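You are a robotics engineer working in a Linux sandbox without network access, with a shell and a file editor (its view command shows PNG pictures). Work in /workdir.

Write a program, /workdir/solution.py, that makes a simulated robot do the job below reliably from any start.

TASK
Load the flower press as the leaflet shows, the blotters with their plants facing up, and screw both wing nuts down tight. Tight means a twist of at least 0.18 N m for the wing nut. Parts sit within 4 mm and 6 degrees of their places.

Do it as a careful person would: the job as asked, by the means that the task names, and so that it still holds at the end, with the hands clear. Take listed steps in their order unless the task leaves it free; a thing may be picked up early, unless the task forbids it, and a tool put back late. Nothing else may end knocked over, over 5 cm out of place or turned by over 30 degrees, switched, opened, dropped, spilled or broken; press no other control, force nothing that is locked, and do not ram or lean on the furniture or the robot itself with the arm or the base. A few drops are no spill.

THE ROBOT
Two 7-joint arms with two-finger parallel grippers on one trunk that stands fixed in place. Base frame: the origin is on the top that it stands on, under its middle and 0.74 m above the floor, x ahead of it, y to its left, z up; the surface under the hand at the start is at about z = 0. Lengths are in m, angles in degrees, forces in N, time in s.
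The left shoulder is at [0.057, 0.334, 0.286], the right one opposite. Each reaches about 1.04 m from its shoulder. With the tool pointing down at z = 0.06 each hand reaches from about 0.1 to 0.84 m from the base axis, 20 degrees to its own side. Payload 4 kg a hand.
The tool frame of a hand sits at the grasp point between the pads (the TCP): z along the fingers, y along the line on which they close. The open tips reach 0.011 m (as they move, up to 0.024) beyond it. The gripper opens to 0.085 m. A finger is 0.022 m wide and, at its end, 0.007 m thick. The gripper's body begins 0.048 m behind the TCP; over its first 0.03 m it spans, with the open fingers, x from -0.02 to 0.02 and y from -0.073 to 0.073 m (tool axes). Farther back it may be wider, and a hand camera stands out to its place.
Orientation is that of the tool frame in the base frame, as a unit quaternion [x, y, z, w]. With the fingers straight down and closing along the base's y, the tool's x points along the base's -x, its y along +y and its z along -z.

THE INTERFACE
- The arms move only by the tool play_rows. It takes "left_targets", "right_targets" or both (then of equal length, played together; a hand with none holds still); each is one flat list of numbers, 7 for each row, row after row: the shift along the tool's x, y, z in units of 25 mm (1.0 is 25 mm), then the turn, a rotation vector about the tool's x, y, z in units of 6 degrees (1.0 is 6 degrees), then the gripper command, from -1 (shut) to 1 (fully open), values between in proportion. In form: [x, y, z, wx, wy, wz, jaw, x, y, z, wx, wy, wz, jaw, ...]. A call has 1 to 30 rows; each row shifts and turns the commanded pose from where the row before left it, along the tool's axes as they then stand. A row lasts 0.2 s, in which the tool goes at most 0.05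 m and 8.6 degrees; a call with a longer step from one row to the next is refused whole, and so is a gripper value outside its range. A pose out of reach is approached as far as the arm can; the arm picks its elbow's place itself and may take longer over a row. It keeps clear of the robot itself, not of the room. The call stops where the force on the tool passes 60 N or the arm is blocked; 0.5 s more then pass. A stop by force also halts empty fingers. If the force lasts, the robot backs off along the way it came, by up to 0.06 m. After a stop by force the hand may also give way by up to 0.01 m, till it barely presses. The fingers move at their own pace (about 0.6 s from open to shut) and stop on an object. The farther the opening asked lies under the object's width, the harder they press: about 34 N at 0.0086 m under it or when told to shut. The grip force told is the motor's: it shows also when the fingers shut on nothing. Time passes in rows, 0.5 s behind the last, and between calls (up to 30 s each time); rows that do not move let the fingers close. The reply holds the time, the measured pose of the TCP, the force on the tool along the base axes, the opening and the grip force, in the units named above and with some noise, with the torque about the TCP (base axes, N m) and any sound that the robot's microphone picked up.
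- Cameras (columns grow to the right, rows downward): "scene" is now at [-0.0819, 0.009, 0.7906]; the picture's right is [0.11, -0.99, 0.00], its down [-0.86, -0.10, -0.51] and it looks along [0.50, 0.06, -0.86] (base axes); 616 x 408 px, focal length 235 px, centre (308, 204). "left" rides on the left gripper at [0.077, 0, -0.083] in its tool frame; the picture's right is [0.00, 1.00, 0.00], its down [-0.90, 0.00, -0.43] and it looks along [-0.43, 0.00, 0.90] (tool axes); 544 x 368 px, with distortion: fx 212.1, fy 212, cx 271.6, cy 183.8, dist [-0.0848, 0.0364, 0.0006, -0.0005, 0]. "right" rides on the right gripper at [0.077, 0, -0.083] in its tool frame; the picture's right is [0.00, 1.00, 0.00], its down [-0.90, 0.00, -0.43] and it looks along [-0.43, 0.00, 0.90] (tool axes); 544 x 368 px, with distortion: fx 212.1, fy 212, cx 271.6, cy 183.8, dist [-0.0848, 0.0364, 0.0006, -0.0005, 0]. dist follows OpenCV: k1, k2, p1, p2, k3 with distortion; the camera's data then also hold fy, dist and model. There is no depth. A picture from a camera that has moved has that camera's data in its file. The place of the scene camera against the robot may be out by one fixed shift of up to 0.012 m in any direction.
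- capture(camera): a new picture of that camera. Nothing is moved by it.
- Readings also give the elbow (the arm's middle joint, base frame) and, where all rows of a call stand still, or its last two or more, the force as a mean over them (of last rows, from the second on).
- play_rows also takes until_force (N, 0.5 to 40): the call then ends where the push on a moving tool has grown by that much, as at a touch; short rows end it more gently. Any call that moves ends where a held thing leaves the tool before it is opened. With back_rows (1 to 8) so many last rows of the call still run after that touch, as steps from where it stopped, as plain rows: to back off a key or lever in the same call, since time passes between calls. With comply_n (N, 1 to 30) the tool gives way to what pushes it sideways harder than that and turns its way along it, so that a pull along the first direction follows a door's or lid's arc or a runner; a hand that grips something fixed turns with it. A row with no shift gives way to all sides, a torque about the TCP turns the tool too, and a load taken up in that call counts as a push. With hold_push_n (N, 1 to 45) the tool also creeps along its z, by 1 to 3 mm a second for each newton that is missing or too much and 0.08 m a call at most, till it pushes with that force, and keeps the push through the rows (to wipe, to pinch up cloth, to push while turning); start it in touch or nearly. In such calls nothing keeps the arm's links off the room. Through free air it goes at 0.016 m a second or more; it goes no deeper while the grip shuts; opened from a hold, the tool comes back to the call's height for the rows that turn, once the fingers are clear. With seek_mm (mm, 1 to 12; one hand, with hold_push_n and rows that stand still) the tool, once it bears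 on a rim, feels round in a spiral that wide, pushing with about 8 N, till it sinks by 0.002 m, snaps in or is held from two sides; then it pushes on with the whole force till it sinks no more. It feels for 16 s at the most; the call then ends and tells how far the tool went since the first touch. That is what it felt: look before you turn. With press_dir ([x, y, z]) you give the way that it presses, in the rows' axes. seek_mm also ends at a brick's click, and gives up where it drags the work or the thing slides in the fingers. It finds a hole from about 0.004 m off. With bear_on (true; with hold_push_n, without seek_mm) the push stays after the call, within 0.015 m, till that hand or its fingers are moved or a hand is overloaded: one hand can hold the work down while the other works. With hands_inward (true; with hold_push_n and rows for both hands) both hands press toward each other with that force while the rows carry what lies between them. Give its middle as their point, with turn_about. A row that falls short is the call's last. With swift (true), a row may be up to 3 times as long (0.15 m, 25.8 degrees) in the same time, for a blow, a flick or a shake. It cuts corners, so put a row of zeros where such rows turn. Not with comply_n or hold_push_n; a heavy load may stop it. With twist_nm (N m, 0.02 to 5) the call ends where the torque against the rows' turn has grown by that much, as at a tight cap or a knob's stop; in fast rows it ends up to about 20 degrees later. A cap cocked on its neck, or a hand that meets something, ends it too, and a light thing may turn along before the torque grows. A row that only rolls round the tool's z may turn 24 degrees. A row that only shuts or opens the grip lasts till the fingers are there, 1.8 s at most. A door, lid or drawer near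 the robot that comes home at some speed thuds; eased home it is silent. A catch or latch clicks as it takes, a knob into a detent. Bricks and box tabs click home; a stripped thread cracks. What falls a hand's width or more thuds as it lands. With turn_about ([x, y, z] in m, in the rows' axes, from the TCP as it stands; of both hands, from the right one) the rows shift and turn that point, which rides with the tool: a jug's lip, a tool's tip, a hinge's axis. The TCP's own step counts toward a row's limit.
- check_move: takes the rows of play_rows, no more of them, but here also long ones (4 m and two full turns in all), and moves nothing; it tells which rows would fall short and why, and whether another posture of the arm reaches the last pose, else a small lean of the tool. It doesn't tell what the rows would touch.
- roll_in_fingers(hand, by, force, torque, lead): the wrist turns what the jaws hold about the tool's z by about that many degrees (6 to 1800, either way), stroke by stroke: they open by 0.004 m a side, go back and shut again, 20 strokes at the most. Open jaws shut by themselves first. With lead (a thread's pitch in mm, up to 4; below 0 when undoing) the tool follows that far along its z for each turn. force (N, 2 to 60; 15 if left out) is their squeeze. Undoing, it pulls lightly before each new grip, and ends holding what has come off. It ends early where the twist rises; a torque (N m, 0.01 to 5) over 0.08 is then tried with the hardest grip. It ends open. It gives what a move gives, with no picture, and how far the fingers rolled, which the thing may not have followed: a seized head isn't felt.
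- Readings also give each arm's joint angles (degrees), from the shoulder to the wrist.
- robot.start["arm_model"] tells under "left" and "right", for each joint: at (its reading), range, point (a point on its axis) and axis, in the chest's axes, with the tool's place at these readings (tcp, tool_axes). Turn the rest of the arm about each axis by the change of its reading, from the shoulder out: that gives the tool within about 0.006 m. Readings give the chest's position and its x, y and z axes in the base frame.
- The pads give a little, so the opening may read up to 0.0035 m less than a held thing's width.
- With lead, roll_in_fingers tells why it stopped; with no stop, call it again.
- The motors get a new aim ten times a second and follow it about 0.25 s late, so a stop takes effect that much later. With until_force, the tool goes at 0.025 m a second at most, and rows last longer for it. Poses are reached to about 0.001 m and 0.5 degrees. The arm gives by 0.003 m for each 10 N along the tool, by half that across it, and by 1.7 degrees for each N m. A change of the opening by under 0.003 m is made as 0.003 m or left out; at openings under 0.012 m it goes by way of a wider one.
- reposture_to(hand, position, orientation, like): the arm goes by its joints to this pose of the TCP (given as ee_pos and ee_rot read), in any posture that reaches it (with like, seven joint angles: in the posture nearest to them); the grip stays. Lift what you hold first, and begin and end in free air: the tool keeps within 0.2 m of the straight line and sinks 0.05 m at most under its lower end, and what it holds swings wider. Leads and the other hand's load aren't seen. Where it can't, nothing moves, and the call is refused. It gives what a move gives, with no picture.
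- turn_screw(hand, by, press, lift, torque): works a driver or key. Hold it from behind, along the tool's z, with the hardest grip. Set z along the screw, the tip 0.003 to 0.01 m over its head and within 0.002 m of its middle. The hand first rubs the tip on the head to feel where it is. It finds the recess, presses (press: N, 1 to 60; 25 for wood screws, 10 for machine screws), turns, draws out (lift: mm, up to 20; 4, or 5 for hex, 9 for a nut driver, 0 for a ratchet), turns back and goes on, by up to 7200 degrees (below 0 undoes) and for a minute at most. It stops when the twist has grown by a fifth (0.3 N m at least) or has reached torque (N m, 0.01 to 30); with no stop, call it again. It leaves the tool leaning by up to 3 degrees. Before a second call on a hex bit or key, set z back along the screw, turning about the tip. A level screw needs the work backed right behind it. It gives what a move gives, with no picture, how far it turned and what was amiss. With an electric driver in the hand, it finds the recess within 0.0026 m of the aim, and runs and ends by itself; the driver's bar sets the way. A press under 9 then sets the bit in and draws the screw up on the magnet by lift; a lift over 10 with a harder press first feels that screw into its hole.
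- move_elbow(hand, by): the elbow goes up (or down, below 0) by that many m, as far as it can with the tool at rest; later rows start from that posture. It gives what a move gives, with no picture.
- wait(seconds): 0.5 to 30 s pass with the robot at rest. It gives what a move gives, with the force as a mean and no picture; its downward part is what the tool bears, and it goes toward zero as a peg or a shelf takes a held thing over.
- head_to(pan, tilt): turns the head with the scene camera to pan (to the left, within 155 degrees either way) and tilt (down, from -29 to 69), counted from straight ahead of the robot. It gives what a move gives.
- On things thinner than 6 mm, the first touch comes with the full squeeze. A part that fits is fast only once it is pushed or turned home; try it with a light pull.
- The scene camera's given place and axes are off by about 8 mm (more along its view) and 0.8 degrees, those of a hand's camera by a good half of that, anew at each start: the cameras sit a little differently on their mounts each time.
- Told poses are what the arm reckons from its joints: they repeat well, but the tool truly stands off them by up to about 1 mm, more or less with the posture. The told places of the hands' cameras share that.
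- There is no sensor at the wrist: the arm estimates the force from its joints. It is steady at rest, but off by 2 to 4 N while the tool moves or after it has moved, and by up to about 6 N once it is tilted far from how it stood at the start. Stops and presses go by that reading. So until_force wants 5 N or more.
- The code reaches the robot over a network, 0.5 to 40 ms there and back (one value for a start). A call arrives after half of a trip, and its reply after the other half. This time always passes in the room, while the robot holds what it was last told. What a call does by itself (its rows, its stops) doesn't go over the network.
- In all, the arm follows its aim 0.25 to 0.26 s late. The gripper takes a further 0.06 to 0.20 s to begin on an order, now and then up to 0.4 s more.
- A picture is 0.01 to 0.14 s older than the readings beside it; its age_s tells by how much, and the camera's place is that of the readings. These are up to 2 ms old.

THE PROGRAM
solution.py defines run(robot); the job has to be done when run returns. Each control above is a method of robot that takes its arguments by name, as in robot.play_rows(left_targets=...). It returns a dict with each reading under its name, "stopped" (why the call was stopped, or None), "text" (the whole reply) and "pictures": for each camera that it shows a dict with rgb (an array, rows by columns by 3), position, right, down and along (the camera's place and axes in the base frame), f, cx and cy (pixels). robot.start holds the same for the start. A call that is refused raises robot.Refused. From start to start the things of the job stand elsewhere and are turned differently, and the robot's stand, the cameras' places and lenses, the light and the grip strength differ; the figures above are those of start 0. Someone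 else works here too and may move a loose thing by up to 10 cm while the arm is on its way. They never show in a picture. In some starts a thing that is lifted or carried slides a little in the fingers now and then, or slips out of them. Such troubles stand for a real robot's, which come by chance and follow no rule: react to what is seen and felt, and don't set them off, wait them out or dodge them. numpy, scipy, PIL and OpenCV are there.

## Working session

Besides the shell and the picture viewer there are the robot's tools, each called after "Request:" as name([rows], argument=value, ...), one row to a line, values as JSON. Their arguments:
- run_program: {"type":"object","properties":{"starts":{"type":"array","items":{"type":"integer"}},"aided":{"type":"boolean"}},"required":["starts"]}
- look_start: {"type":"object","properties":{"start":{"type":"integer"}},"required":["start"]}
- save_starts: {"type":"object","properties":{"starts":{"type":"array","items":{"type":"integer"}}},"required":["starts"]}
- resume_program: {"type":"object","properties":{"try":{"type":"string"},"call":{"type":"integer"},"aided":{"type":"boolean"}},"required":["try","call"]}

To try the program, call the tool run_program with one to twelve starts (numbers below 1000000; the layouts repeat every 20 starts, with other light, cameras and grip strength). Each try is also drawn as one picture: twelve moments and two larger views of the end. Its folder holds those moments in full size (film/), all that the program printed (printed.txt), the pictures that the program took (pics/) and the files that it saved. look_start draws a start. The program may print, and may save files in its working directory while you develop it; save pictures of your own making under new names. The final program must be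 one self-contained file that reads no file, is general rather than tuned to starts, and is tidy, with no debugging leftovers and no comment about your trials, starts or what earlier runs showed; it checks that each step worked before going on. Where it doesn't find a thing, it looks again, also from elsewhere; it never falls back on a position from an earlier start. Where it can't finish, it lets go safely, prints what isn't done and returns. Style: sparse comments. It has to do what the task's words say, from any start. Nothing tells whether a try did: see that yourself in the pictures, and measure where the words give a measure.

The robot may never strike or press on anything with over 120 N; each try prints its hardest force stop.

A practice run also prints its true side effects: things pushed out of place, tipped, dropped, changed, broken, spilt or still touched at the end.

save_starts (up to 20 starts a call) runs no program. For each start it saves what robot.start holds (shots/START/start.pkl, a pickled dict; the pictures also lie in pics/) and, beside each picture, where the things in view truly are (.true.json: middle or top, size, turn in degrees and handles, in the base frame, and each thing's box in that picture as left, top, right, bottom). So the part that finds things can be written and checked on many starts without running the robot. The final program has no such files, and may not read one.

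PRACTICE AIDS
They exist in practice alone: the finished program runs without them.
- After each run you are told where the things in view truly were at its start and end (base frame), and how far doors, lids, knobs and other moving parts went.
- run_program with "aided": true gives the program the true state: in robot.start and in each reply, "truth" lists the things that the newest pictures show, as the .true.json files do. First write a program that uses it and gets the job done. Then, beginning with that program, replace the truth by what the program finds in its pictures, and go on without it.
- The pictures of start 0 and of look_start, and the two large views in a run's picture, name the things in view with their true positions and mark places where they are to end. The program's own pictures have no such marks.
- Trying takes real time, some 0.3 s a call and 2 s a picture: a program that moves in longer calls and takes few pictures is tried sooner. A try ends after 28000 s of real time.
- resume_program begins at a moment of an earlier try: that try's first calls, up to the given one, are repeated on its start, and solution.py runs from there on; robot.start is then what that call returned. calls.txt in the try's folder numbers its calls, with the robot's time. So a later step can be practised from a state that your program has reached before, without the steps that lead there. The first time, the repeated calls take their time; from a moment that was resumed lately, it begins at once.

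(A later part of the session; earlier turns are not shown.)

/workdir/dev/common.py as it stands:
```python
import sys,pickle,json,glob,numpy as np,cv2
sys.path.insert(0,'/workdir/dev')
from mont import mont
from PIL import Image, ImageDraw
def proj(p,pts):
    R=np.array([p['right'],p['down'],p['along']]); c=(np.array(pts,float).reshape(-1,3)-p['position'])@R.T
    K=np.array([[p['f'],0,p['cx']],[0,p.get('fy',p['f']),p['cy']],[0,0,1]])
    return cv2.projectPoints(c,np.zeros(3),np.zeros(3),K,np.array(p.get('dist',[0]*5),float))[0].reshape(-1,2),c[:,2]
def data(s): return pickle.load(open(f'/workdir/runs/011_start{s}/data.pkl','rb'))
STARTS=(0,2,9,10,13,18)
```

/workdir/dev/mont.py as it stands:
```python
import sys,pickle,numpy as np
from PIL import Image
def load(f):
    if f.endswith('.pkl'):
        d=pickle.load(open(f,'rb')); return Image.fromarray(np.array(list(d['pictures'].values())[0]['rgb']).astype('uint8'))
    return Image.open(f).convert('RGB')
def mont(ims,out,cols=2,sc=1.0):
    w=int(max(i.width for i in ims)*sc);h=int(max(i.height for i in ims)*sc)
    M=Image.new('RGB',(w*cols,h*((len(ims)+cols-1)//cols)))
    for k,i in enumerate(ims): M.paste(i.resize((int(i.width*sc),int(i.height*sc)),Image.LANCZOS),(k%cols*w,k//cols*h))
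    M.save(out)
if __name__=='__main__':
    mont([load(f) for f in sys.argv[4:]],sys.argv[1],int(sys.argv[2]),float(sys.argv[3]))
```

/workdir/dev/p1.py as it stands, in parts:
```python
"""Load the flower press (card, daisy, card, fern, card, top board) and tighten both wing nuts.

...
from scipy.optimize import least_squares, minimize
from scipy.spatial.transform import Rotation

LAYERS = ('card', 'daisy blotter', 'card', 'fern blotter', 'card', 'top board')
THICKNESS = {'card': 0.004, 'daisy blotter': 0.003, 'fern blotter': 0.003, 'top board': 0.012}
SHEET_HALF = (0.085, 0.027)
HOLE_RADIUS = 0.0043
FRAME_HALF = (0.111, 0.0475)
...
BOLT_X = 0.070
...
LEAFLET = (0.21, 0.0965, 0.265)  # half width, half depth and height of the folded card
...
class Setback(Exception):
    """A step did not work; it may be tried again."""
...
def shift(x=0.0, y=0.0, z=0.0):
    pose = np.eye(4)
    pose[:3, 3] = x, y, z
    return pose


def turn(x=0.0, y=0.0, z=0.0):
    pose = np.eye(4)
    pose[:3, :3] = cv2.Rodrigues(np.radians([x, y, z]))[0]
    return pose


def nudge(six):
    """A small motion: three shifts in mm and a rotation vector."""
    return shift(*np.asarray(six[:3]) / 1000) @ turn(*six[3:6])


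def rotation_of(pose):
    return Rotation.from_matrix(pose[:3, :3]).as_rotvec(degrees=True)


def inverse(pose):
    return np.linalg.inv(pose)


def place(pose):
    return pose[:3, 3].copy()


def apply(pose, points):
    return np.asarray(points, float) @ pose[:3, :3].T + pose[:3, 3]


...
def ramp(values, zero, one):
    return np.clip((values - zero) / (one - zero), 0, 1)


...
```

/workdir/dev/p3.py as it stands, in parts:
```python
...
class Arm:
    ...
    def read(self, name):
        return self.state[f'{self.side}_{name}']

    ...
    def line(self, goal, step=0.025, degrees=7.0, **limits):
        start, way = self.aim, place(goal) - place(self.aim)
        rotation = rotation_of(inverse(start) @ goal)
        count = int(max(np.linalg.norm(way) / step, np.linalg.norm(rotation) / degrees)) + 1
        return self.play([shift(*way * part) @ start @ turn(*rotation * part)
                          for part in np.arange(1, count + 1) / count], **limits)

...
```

View /tmp/a.png

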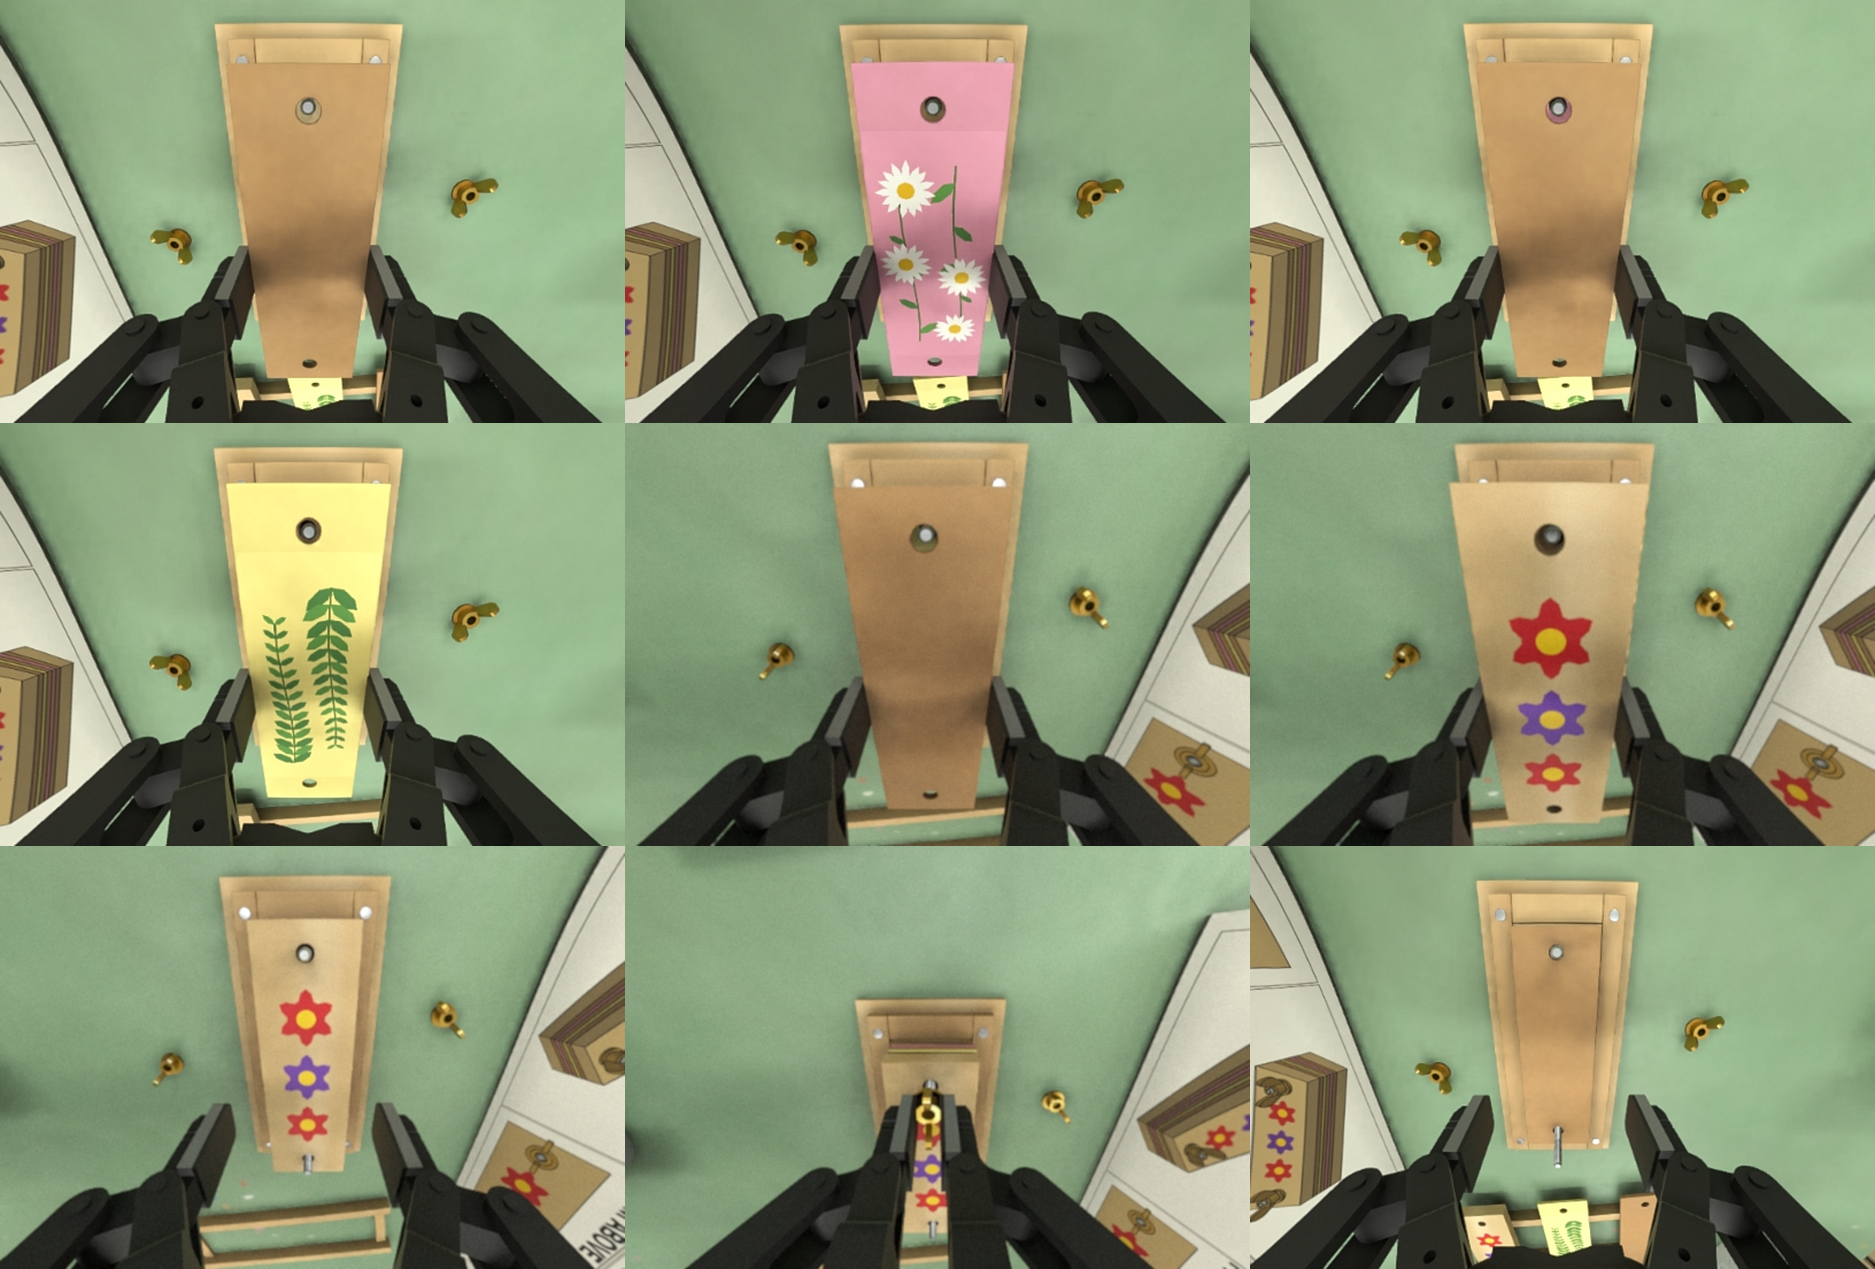

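```bash
cd /workdir && cat > dev/p2.py <<'EOF'
# ---------------------------------------------------------------- seeing

# Against the table: log red/green, log blue/green, log brightness; then the leeway in hue and the deepest shade.
COLOURS = {
    'table': (0.0, 0.0, 0.0, 0.07, 0.9),
    'card': (0.385, -0.15, -0.05, 0.08, 0.6),
    'wood': (0.30, -0.09, 0.15, 0.08, 0.9),
    'pink': (0.50, 0.31, 0.07, 0.11, 0.6),
    'yellow': (0.21, -0.25, 0.38, 0.06, 0.3),
    'red': (1.05, 0.05, -0.7, 0.30, 0.3),
    'violet': (0.50, 0.70, -0.5, 0.24, 0.3),
    'cream': (0.19, 0.07, 0.0, 0.05, 0.6),
    'brass': (0.40, -0.75, -0.3, 0.25, 0.9),
}


def box(half_x, half_y, low, high):
    return np.array(list(product((-half_x, half_x), (-half_y, half_y), (low, high))))


def disc(radius, heights, x=0.0, y=0.0):
    return np.array([(x + radius * np.cos(angle), y + radius * np.sin(angle), z)
                     for angle in np.radians(range(0, 360, 20)) for z in heights])


def sample(image, pixels, outside=0.0):
    return cv2.remap(image, pixels.astype(np.float32), None, cv2.INTER_LINEAR, borderValue=outside)


@dataclass
class Shape:
    colours: tuple
    parts: list  # convex bodies, given by their corners
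    marks: list = ()  # holes and screw heads


def sheet_shape(kind, *colours):
    return Shape(colours, [box(*SHEET_HALF, -THICKNESS[kind], 0)],
                 [disc(HOLE_RADIUS, [0], x) for x in (-BOLT_X, BOLT_X)])


WING = np.array([(x, y, z) for y in (-1.5, 1.5) for x, z in
                 ((5, 2), (14, 7.5), (16.5, 11.5), (16, 16), (12.5, 18), (9, 16), (5, 10))]) / 1000
SHAPES = {
    'card': sheet_shape('card', 'card'),
    'daisy blotter': sheet_shape('daisy blotter', 'pink'),
    'fern blotter': sheet_shape('fern blotter', 'yellow'),
    'top board': sheet_shape('top board', 'wood'),
    'press': Shape(('wood', 'card'), [box(*FRAME_HALF, 0, 0.005), box(0.105, 0.0415, 0.005, 0.0155)],
                   [disc(0.0033, [0.016], x, y) for x in (-0.09, 0.09) for y in (-0.0345, 0.0345)]),
    'wing nut': Shape(('brass', 'yellow'), [disc(0.009, [0, 0.002]), disc(0.0062, [0, 0.01]), WING, WING * (-1, 1, 1)]),
    'leaflet': Shape(('cream',), [np.vstack([box(*LEAFLET[:2], 0, 0), box(LEAFLET[0], 0, 0, LEAFLET[2])])]),
}


class View:
    """One picture with its camera."""

    def __init__(self, picture, mount=np.eye(4), table_colour=None, tool=None):
        self.told = shift(*picture['position'])
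        self.told[:3, :3] = np.transpose([picture[axis] for axis in ('right', 'down', 'along')])
        self.mount, self.tool = mount, tool
        self.focal = np.array([picture['f'], picture.get('fy', picture['f'])])
        self.centre = np.array([picture['cx'], picture['cy']])
        self.distortion = picture.get('dist', np.zeros(5))
        self.rgb = cv2.GaussianBlur(np.asarray(picture['rgb'], np.float32), (0, 0), 0.6)
        self.logs = np.log(self.rgb + 8)
        red, green, blue = np.moveaxis(self.logs, 2, 0)
        table = (red < green - 0.04) & (blue < green - 0.06) & (green > 4.2)
        self.table_colour = np.median(self.logs[table], axis=0) if table.mean() > 0.02 else table_colour
        if self.table_colour is None:
            raise Setback('the table is not in view')
        self.hidden = np.zeros(green.shape, np.float32) if tool is None else self.fingers()
        self.likeness = {}

    def fingers(self):
        dark = (self.logs.max(axis=2) < self.table_colour[1] - 0.65).astype(np.uint8)
        _, labels = cv2.connectedComponents(cv2.morphologyEx(dark, cv2.MORPH_OPEN, np.ones((7, 7))))
        return cv2.dilate(np.isin(labels, labels[-1][labels[-1] > 0]).astype(np.float32), np.ones((11, 11)))

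    def project(self, points):
        x, y, z = np.moveaxis(apply(inverse(self.told @ self.mount), points), -1, 0)
        x, y = x / np.maximum(z, 0.005), y / np.maximum(z, 0.005)
        k1, k2, p1, p2, k3 = self.distortion
        r2 = np.minimum(x * x + y * y, 4)
        scale = 1 + r2 * (k1 + r2 * (k2 + r2 * k3)) + 2 * (p1 * y + p2 * x)
        return np.stack([x * scale + p2 * r2, y * scale + p1 * r2], axis=-1) * self.focal + self.centre

    def like(self, *colours):
        """How well each pixel matches one of the colours, in shade or overexposed."""
        for name in set(colours) - set(self.likeness):
            red, blue, light, leeway, deepest = COLOURS[name]
            misses = []
            for shade in np.arange(-deepest, 0.31, 0.15):
                miss = self.logs - np.minimum(self.table_colour + (red, 0, blue) + light + shade, np.log(263))
                mean = miss.mean(axis=2)
                misses.append(3 * miss.var(axis=2) / leeway ** 2 + (mean / 0.25) ** 2)
            self.likeness[name] = ramp(np.sqrt(np.min(misses, axis=0)), 2, 0.8).astype(np.float32)
        return np.max([self.likeness[name] for name in colours], axis=0)

    def outline(self, pose, parts):
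        """Points on the silhouette of the parts, with their outward normals in the picture."""
        hulls = []
        for part in parts:
            pixels = self.project(apply(pose, part))
            order = cv2.convexHull(pixels.astype(np.float32), returnPoints=False)[:, 0]
            order = np.r_[order, order[0]]
            sides = np.diff(pixels[order], axis=0)
            lengths = np.linalg.norm(sides, axis=1) + 1e-9
            hulls.append((part[order], pixels[order][:-1], sides[:, ::-1] * (1, -1) / lengths[:, None], lengths))
        points, normals = [], []
        for corners, _, outward, lengths in hulls:
            run = np.r_[0, np.cumsum(lengths)]
            count = int(np.clip(run[-1] / 2.5, 14, 240))
            index = np.interp((np.arange(count) + 0.5) / count * run[-1], run, np.arange(len(run)))
            side = index.astype(int)
            points.append(corners[side] + (index - side)[:, None] * (corners[side + 1] - corners[side]))
            normals.append(outward[side])
        points, normals = np.vstack(points), np.vstack(normals)
        pixels = self.project(apply(pose, points))
        shown = sample(self.hidden, pixels[None], 1)[0] == 0
        for _, corners, outward, lengths in hulls:
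            shown &= ((pixels[:, None] - corners) * outward).sum(axis=2).max(axis=1) > -0.3 - 0.012 * lengths.max()
        return points[shown], normals[shown]

    def edges(self, pose, parts, reach, colours=None):
        """Where the outline truly runs: at the border of the colours, or else at the sharpest edge."""
        points, normals = self.outline(pose, parts)
        if not len(points):
            return points, normals, normals, 0
        pixels = self.project(apply(pose, points))
        steps = np.arange(-reach - 3, reach + 3.1, 0.5)
        lines = pixels[:, None] + steps[:, None] * normals[:, None]
        if colours:
            kernel = np.array([[1, 2, 3, 3, 2, 0, -2, -3, -3, -2, -1]]) / 11
            strength = cv2.filter2D(sample(self.like(*colours), lines), -1, kernel) / 0.3
        else:
            profile = sample(self.rgb, lines)
            strength = np.linalg.norm(np.gradient(profile, axis=1), axis=2) / 2.5
        strength = strength[:, 6:-6] * (sample(self.hidden, lines, 1)[:, 6:-6] == 0)
        peak = np.argmax(strength * (1 - 0.4 * (steps[6:-6] / reach) ** 2), axis=1).clip(1, strength.shape[1] - 2)
        before, at, after = (strength[np.arange(len(peak)), peak + i] for i in (-1, 0, 1))
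        offset = steps[6 + peak] + np.clip((after - before) / np.maximum(2 * at - before - after, 1e-6) / 4, -0.5, 0.5)
        found = at > 1
        return points[found], normals[found], (pixels + offset[:, None] * normals)[found], len(points)


LEVEL = (30, 30, 0, 0, 0, 20)
FREE = (30, 30, 10, 10, 5, 20)


def fit(views, shape, pose, slack, reaches=(12, 6, 3, 2), mount_slack=(0,) * 6):
    """Draw a shape onto its edges in the views. Gives the pose and the share of the outline that agrees."""
    slack = np.r_[slack, mount_slack, 0.2]
    free, mount = np.flatnonzero(slack), views[0].mount

    def unpack(values):
        change = np.zeros(13)
        change[free] = values * slack[free]
        if any(mount_slack):
            for view in views:
                view.mount = mount @ nudge(change[6:12])
        return pose @ nudge(change[:6]), change[12]

    def misses(values):
        moved, swell = unpack(values)
        return np.concatenate([((view.project(apply(moved, points)) - seen) * normals).sum(axis=1) + swell * body
                               for view, body, (points, normals, seen, _) in found])

    values = np.zeros(len(free))
    for reach in np.repeat(reaches, 2):
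        moved, fine = unpack(values)[0], reach <= 3
        found = [(view, 1, view.edges(moved, shape.parts, reach, None if fine else shape.colours)) for view in views]
        if fine and shape.marks:
            found += [(view, 0, view.edges(moved, shape.marks, reach)) for view in views]
        values = least_squares(lambda values: np.r_[misses(values), 0.5 * values], values,
                               loss='cauchy', f_scale=reach / 5, max_nfev=12).x
    agreeing = np.sum(np.abs(misses(values)) < 0.4 * reaches[-1])
    fit.debug = found, misses(values), unpack(values)[1]
    return unpack(values)[0], agreeing / max(sum(edges[3] for _, _, edges in found), 14)


EOF
cat >> dev/common.py <<'EOF'
exec(open('/workdir/dev/p1.py').read()+'\n'+open('/workdir/dev/p2.py').read())
np.set_printoptions(precision=2,suppress=True,linewidth=170)
KIND={'corrugated card':'card','daisy blotter':'daisy blotter','fern blotter':'fern blotter','press top board':'top board','wing nut':'wing nut','press bottom board':'press','flower press leaflet':'leaflet'}
def tpose(t):
    k=KIND[t['name']]; z=t['centre'][2]+THICKNESS[k]/2 if k in THICKNESS else 0
    if k in THICKNESS and t['tilt']==0: z=t['foot_top_z'][1]
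    return shift(*t['centre'][:2],z)@turn(z=t['yaw'])
def six(p): return np.r_[place(p)*1000,rotation_of(p)]
def draw(view,items,sc=3,crop=None,label=''):
    im=cv2.resize(view.rgb.clip(0,255).astype('uint8'),None,fx=sc,fy=sc,interpolation=cv2.INTER_CUBIC); allp=[]
    for pose,parts in items:
        if not len(parts): continue
        pts,n=view.outline(pose,parts); px=(view.project(apply(pose,pts))+.5)*sc-.5; allp+=list(px)
        for p in px: cv2.circle(im,(int(round(p[0])),int(round(p[1]))),1,(0,0,255),-1)
    im=Image.fromarray(im)
    if crop and allp:
        c=(np.min(allp,0)+np.max(allp,0))/2; im=im.crop((c[0]-crop[0]/2,c[1]-crop[1]/2,c[0]+crop[0]/2,c[1]+crop[1]/2))
    ImageDraw.Draw(im).text((5,5),label,fill=(255,0,0))
    return im
EOF
cat > dev/t_cal.py <<'EOF'
from common import *
import time
res={}
for s in STARTS:
    T,out=data(s); tp=[tpose(t) for o in out[3:] for t in o[2]['truth'] if 'bottom' in t['name']][0]
    for side in('left','right'):
        V=[View(o[2]['picture'],tool=o[2]['tool']) for o in out if o[0] in('cal','press') and o[1]==side]
        if len(V)<3: continue
        t0=time.time(); p,q=fit(V,SHAPES['press'],tp@nudge([4,-4,0,0,0,2]),LEVEL,(20,10,5,3,2),(8,8,8,1,1,1))
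        print(s,side,'press',six(inverse(tp)@p)[[0,1,5]],'mount',six(V[0].mount),'q %.2f'%q,'mad %.2f'%np.median(abs(fit.debug[1])),'swell %.2f'%fit.debug[2],'t %.1f'%(time.time()-t0))
        res[s,side]=(p,V[0].mount)
        for v in V:
            p1,q=fit([v],SHAPES['press'],p,FREE,(3,2)); p2,_=fit([v],SHAPES['press'],p,LEVEL,(3,2))
            if s in(0,10): print('      ',six(inverse(p)@p1),'%.2f'%q,six(inverse(p)@p2)[[0,1,5]])
        if s==0 and side=='left': mont([draw(v,[(p,SHAPES['press'].parts),(p,SHAPES['press'].marks)],3,(760,760)) for v in V[:4]],'/tmp/a.png',2,1)
pickle.dump(res,open('/workdir/dev/cal.pkl','wb'))
EOF
cd dev && python3 t_cal.py
```

```text
0 left press [1.02 0.96 1.68] mount [  1.09   7.16 -15.95   1.45   0.55  -1.38] q 0.46 mad 0.79 swell -0.39 t 2.6
       [-1.59  2.22 -0.41  0.56 -2.55 -0.34] 0.71 [ 0.29  0.48 -0.33]
       [ 1.41 -4.37  1.99  1.52  0.14 -0.34] 0.75 [ 1.08 -3.15  1.04]
       [ 0.1   0.44  5.28 -3.86 -2.9   2.27] 0.54 [ 0.1  -0.14  1.97]
       [-1.08  1.25  7.96  0.22 -0.05  0.01] 0.79 [-0.49 -1.36  0.  ]
       [ 2.92 -2.65 -1.26 -0.43  2.15 -0.37] 0.76 [ 1.09 -0.85 -0.51]
       [ 1.15  5.18 -3.38 -5.82  1.23 -0.18] 0.77 [-0.24  4.07 -0.38]
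       [ 0.31 -1.59  2.73 -3.05  2.15 -0.33] 0.59 [-2.69 -1.77 -0.73]
0 right press [-2.33 -1.6   2.95] mount [-14.   -12.08  -8.71  -1.2    4.24  -2.58] q 0.50 mad 0.69 swell 0.07 t 1.8
       [-2.29  0.45  7.07  1.61 -3.64  1.49] 0.79 [ 0.58 -0.09 -0.08]
       [-2.31 -0.04  5.1  -3.09 -0.44 -0.28] 0.56 [-1.63  0.02 -0.31]
       [-0.84 -2.39 12.48  2.27  1.64  0.99] 0.61 [0.95 0.98 0.43]
       [ 1.95  1.76 -3.69 -2.98  2.67  1.29] 0.76 [0.6  0.75 1.12]
       [-0.53  0.31 -1.94 -0.05 -0.43 -1.39] 0.39 [-1.63  0.13 -1.44]
2 left press [-1.19 -0.56 -4.09] mount [ 9.15  1.05 -6.3  -0.21 -2.58  3.28] q 0.41 mad 0.98 swell -0.06 t 2.5
2 right press [-0.61  3.1   3.15] mount [-11.52  -0.42  -4.41  -0.23   3.74  -1.64] q 0.43 mad 0.91 swell -0.80 t 2.5
9 left press [-2.13  1.26  2.12] mount [-3.64  3.56  1.28  2.33  1.34 -1.05] q 0.41 mad 0.77 swell -0.09 t 2.4
9 right press [0.46 0.2  2.81] mount [  5.5    6.2  -13.9    1.49   0.5   -3.31] q 0.46 mad 0.70 swell 0.62 t 2.3
10 left press [0.83 1.39 0.11] mount [-12.94   9.95 -12.75   0.57   1.29   0.99] q 0.50 mad 0.71 swell 0.12 t 2.5
       [ 3.53  0.4  -9.74  0.81  7.94 -1.43] 0.47 [ 0.08  3.68 -0.14]
       [-0.62 -2.9   3.89  0.54 -1.24 -0.24] 0.78 [-0.32 -2.07  0.93]
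       [ 1.42  0.12  3.94  2.18  2.66 -1.61] 0.64 [0.43 0.18 0.15]
       [-3.34  3.52  3.56  0.95  0.21 -0.16] 0.65 [-0.54  0.84  1.96]
       [ 1.16  4.34 -1.34 -4.09  1.65 -0.2 ] 0.74 [ 0.87  3.83 -0.48]
       [-4.33  2.49 -1.51 -0.92 -3.16  0.42] 0.54 [-2.41  3.34  0.11]
13 left press [0.53 2.44 1.62] mount [-6.93  7.36 -3.11  2.15  1.78 -0.44] q 0.45 mad 0.73 swell 0.93 t 2.5
13 right press [ 0.54 -0.54 -4.26] mount [ 2.64 -2.26 -9.31 -1.46 -1.43  3.82] q 0.48 mad 0.69 swell 0.85 t 2.5
18 left press [0.93 0.8  0.5 ] mount [ 8.37 11.12 -3.85  1.35 -0.6  -0.83] q 0.42 mad 0.90 swell 0.07 t 2.4
18 right press [-0.45 -1.42  2.15] mount [  3.1   -4.42 -10.84  -1.28  -0.11  -2.84] q 0.50 mad 0.73 swell 0.22 t 2.6
```

View /tmp/a.png

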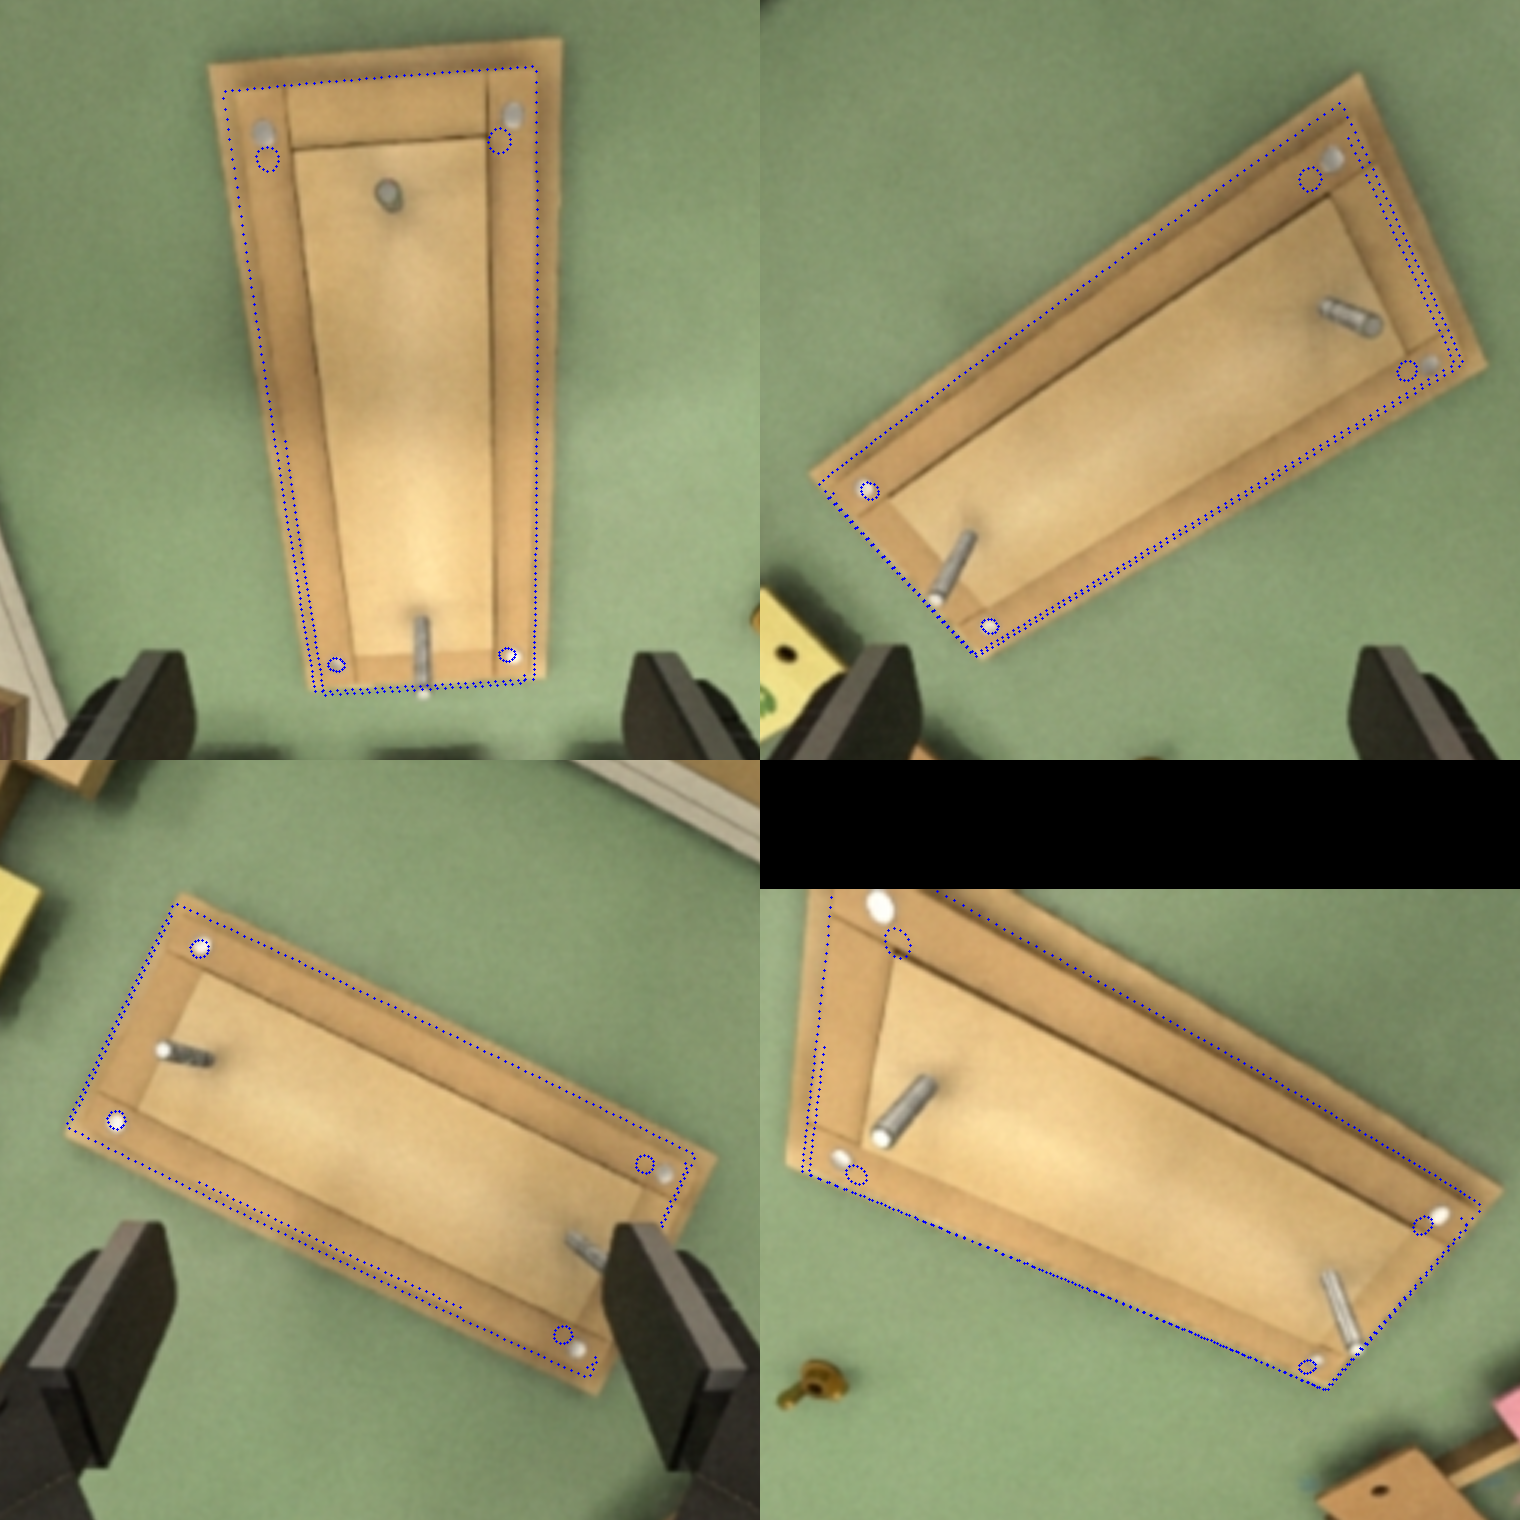

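```bash
cd /workdir/dev && python3 - <<'EOF'
s=open('p2.py').read()
a=s.index("    def project(self, points):"); b=s.index("    def like(")
s=s[:a]+'''    def slopes(self, points):
        local = apply(inverse(self.told @ self.mount), points)
        return local[..., :2] / np.maximum(local[..., 2:], 0.005)

    def project(self, points):
        slopes = self.slopes(points)
        k1, k2, p1, p2, k3 = self.distortion
        r2 = np.minimum((slopes ** 2).sum(axis=-1, keepdims=True), 4)
        scale = 1 + r2 * (k1 + r2 * (k2 + r2 * k3)) + 2 * slopes @ [[p2], [p1]]
        return (slopes * scale + r2 * (p2, p1)) * self.focal + self.centre

'''+s[b:]
a=s.index("    def outline(self"); b=s.index("    def edges(")
s=s[:a]+'''    def outline(self, pose, parts):
        """Points on the silhouette of the parts, with their outward normals in the picture."""
        hulls = [ConvexHull(self.slopes(apply(pose, part)) * self.focal, qhull_options='QJ') for part in parts]
        points, normals = [], []
        for part, hull in zip(parts, hulls):
            order = np.r_[hull.vertices, hull.vertices[0]]
            sides = np.diff(hull.points[order], axis=0)
            lengths = np.linalg.norm(sides, axis=1, keepdims=True)
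            run = np.r_[0, np.cumsum(lengths)]
            count = int(np.clip(run[-1] / 2.5, 14, 240))
            index = np.interp((np.arange(count) + 0.5) / count * run[-1], run, np.arange(len(run)))
            side = index.astype(int)
            points.append(part[order[side]] + (index - side)[:, None] * np.diff(part[order], axis=0)[side])
            normals.append(sides[side, ::-1] * (1, -1) / lengths[side])
        points, normals = np.vstack(points), np.vstack(normals)
        shown = sample(self.hidden, self.project(apply(pose, points))[None], 1)[0] == 0
        flat = self.slopes(apply(pose, points)) * self.focal
        for hull in hulls:
            shown &= (flat @ hull.equations[:, :2].T + hull.equations[:, 2]).max(axis=1) > -0.1
        return points[shown], normals[shown]

'''+s[b:]
open('p2.py','w').write(s)
s=open('p1.py').read()
s=s.replace("from scipy.spatial.transform","from scipy.spatial import ConvexHull\nfrom scipy.spatial.transform")
open('p1.py','w').write(s)
EOF
cat > /tmp/s.py <<'EOF'
import sys; sys.path.insert(0,'/workdir/dev')
from common import *
T,out=data(0); ims=[]
for i in (5,17):
    v=View(out[i][2]['picture'],tool=out[i][2]['tool'])
    ims+=[Image.fromarray(v.rgb.astype('uint8'))]+[Image.fromarray((v.like(c)*255).astype('uint8')).convert('RGB') for c in COLOURS]
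mont(ims,'/tmp/b.png',5,.65)
EOF
python3 /tmp/s.py; python3 t_cal.py
```

```text
0 left press [-0.28  0.65  1.58] mount [ -5.08   0.33 -20.38  -0.9    1.33  -1.38] q 0.46 mad 0.74 swell 0.05 t 2.4
       [-1.4  -1.91  0.05 -1.16 -0.53  0.17] 0.82 [-1.25 -2.01  0.15]
       [ 1.66 -1.29  1.61 -0.43  3.86  0.43] 0.56 [ 0.22 -0.13  0.52]
       [ 1.16 -0.41  4.96 -0.1  -2.17 -0.31] 0.80 [ 1.66 -0.7  -0.3 ]
       [ 0.6  -1.37  5.45 -1.36  0.67 -0.55] 0.75 [-0.68 -4.04  0.18]
       [-1.58  2.06  8.31  0.76 -1.24  0.17] 0.80 [-1.84  2.13  0.23]
       [-1.51  3.56  3.55  1.6   0.05  0.11] 0.78 [-1.96  4.61  0.14]
       [-3.72 -1.35 -3.44  0.84 -1.01  0.1 ] 0.77 [-3.57 -1.25  0.21]
0 right press [-3.15 -1.53 -0.13] mount [ 11.25 -13.11 -16.6   -2.14  -1.31  -0.54] q 0.56 mad 0.39 swell 1.01 t 1.9
       [-0.59 -1.17 -5.2  -2.62  0.31 -0.05] 0.76 [ 0.63 -0.02 -0.01]
       [ -1.06   0.71 -10.29  -1.5   -1.94   0.69] 0.29 [0.34 0.68 0.34]
       [ 0.02  3.35  4.28 -1.17 -2.05  0.12] 0.77 [0.36 4.64 0.42]
       [ 0.15 -1.79  5.28  2.77  0.28  0.16] 0.83 [ 0.1  -0.04  0.04]
       [-0.45 -1.75  1.98  7.23 -0.41 -0.4 ] 0.49 [-2.51 -2.51 -0.73]
2 left press [-2.59 -0.39 -1.07] mount [-1.73  0.1  -4.78 -0.82  0.01  0.84] q 0.51 mad 0.65 swell 0.27 t 2.4
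2 right press [0.78 2.69 1.98] mount [ 5.28 -1.47 -6.06 -0.78  0.51 -2.42] q 0.49 mad 0.75 swell 0.66 t 2.3
9 left press [-4.19  0.74  0.01] mount [ 7.67  0.84  3.34  1.59 -1.74 -1.48] q 0.40 mad 0.89 swell 0.13 t 2.4
9 right press [-0.03  0.53 -4.45] mount [ 18.69 -12.25 -15.73  -2.93  -3.6    2.84] q 0.36 mad 0.90 swell -0.67 t 2.3
10 left press [ 0.9   1.43 -3.55] mount [  4.5   29.04 -11.39   4.77  -3.14   2.18] q 0.48 mad 0.75 swell -1.06 t 2.0
       [ 0.96  1.33 -3.42 -2.14  1.67 -0.86] 0.59 [-0.74  1.68 -0.59]
       [-1.33 -4.57  5.22  4.97 -0.53  0.46] 0.85 [-1.2  -2.89  0.05]
       [2.69 0.11 3.11 4.46 3.02 0.11] 0.86 [ 0.36 -0.37  0.48]
       [-1.65 -0.61 -4.55 -0.84 -2.38 -1.12] 0.56 [ 0.42 -0.99 -0.73]
       [ 1.43  4.72  4.11 -5.42  0.39  0.41] 0.83 [1.07 4.52 0.14]
       [ 0.94 -2.49  3.04 -1.94  5.44  0.38] 0.83 [-2.57 -0.85 -0.86]
13 left press [1.35 4.32 1.51] mount [-4.47 -1.89 -7.04  0.01  1.59 -1.01] q 0.54 mad 0.57 swell 1.12 t 2.2
13 right press [ 1.05 -0.57 -4.17] mount [  7.14  -7.78 -13.15  -3.03  -2.32   3.22] q 0.51 mad 0.61 swell 1.16 t 2.3
18 left press [0.73 0.92 0.42] mount [-2.17 -5.52 -2.32 -2.71  1.04 -0.92] q 0.43 mad 0.83 swell 0.08 t 2.2
18 right press [-1.21  0.85  2.02] mount [ -4.02  14.83 -11.54   2.46   0.7   -1.49] q 0.47 mad 0.81 swell 0.72 t 2.2
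```

View /tmp/b.png

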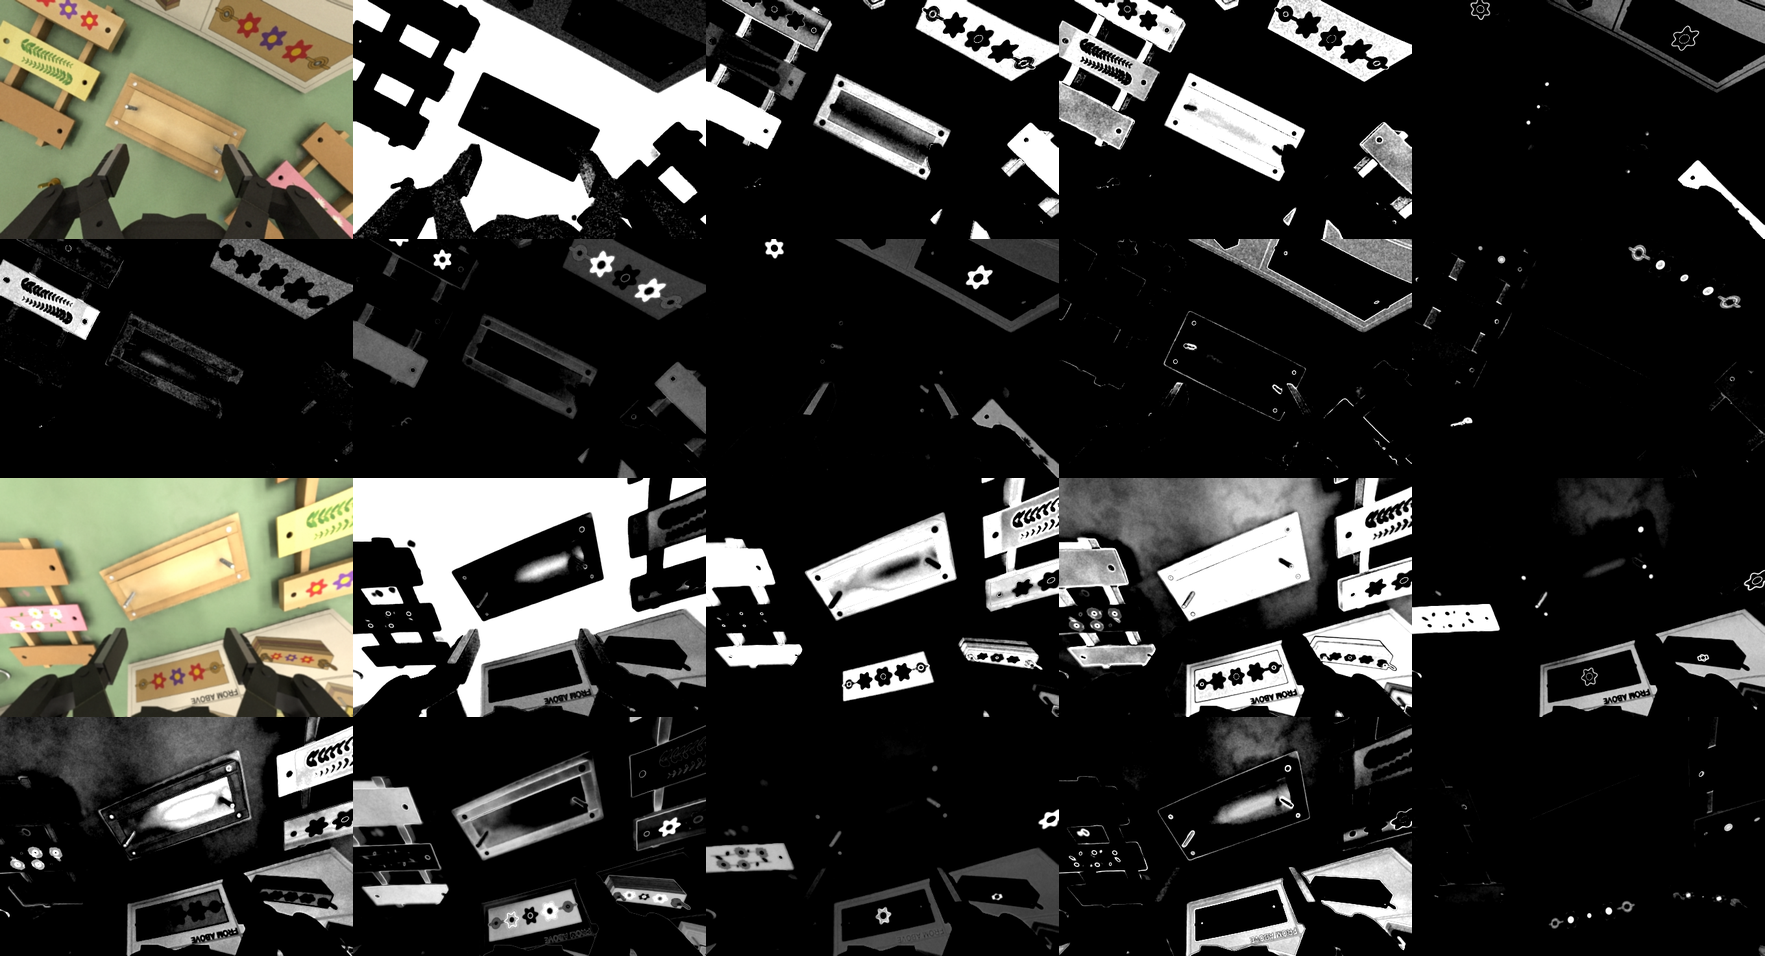

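```bash
cd /workdir/dev && cat > /tmp/s.py <<'EOF'
import sys; sys.path.insert(0,'/workdir/dev')
from common import *
T,out=data(0); ims=[]
tp=[tpose(t) for t in T if 'bottom' in t['name']][0]
for i in (3,4,5,6):
    v=View(out[i][2]['picture'],tool=out[i][2]['tool'])
    pts,n,seen,c=v.edges(tp,SHAPES['press'].parts,20,('wood','card'))
    im=draw(v,[(tp,SHAPES['press'].parts)],2); d=ImageDraw.Draw(im); print(len(pts),c)
    for p,q in zip(seen,n): d.line([*(p*2),*((p+q*4)*2)],fill=(255,0,0))
    ims.append(im)
mont(ims,'/tmp/b.png',2,.8)
EOF
python3 /tmp/s.py
```

```text
233 243
238 242
213 221
212 213
```

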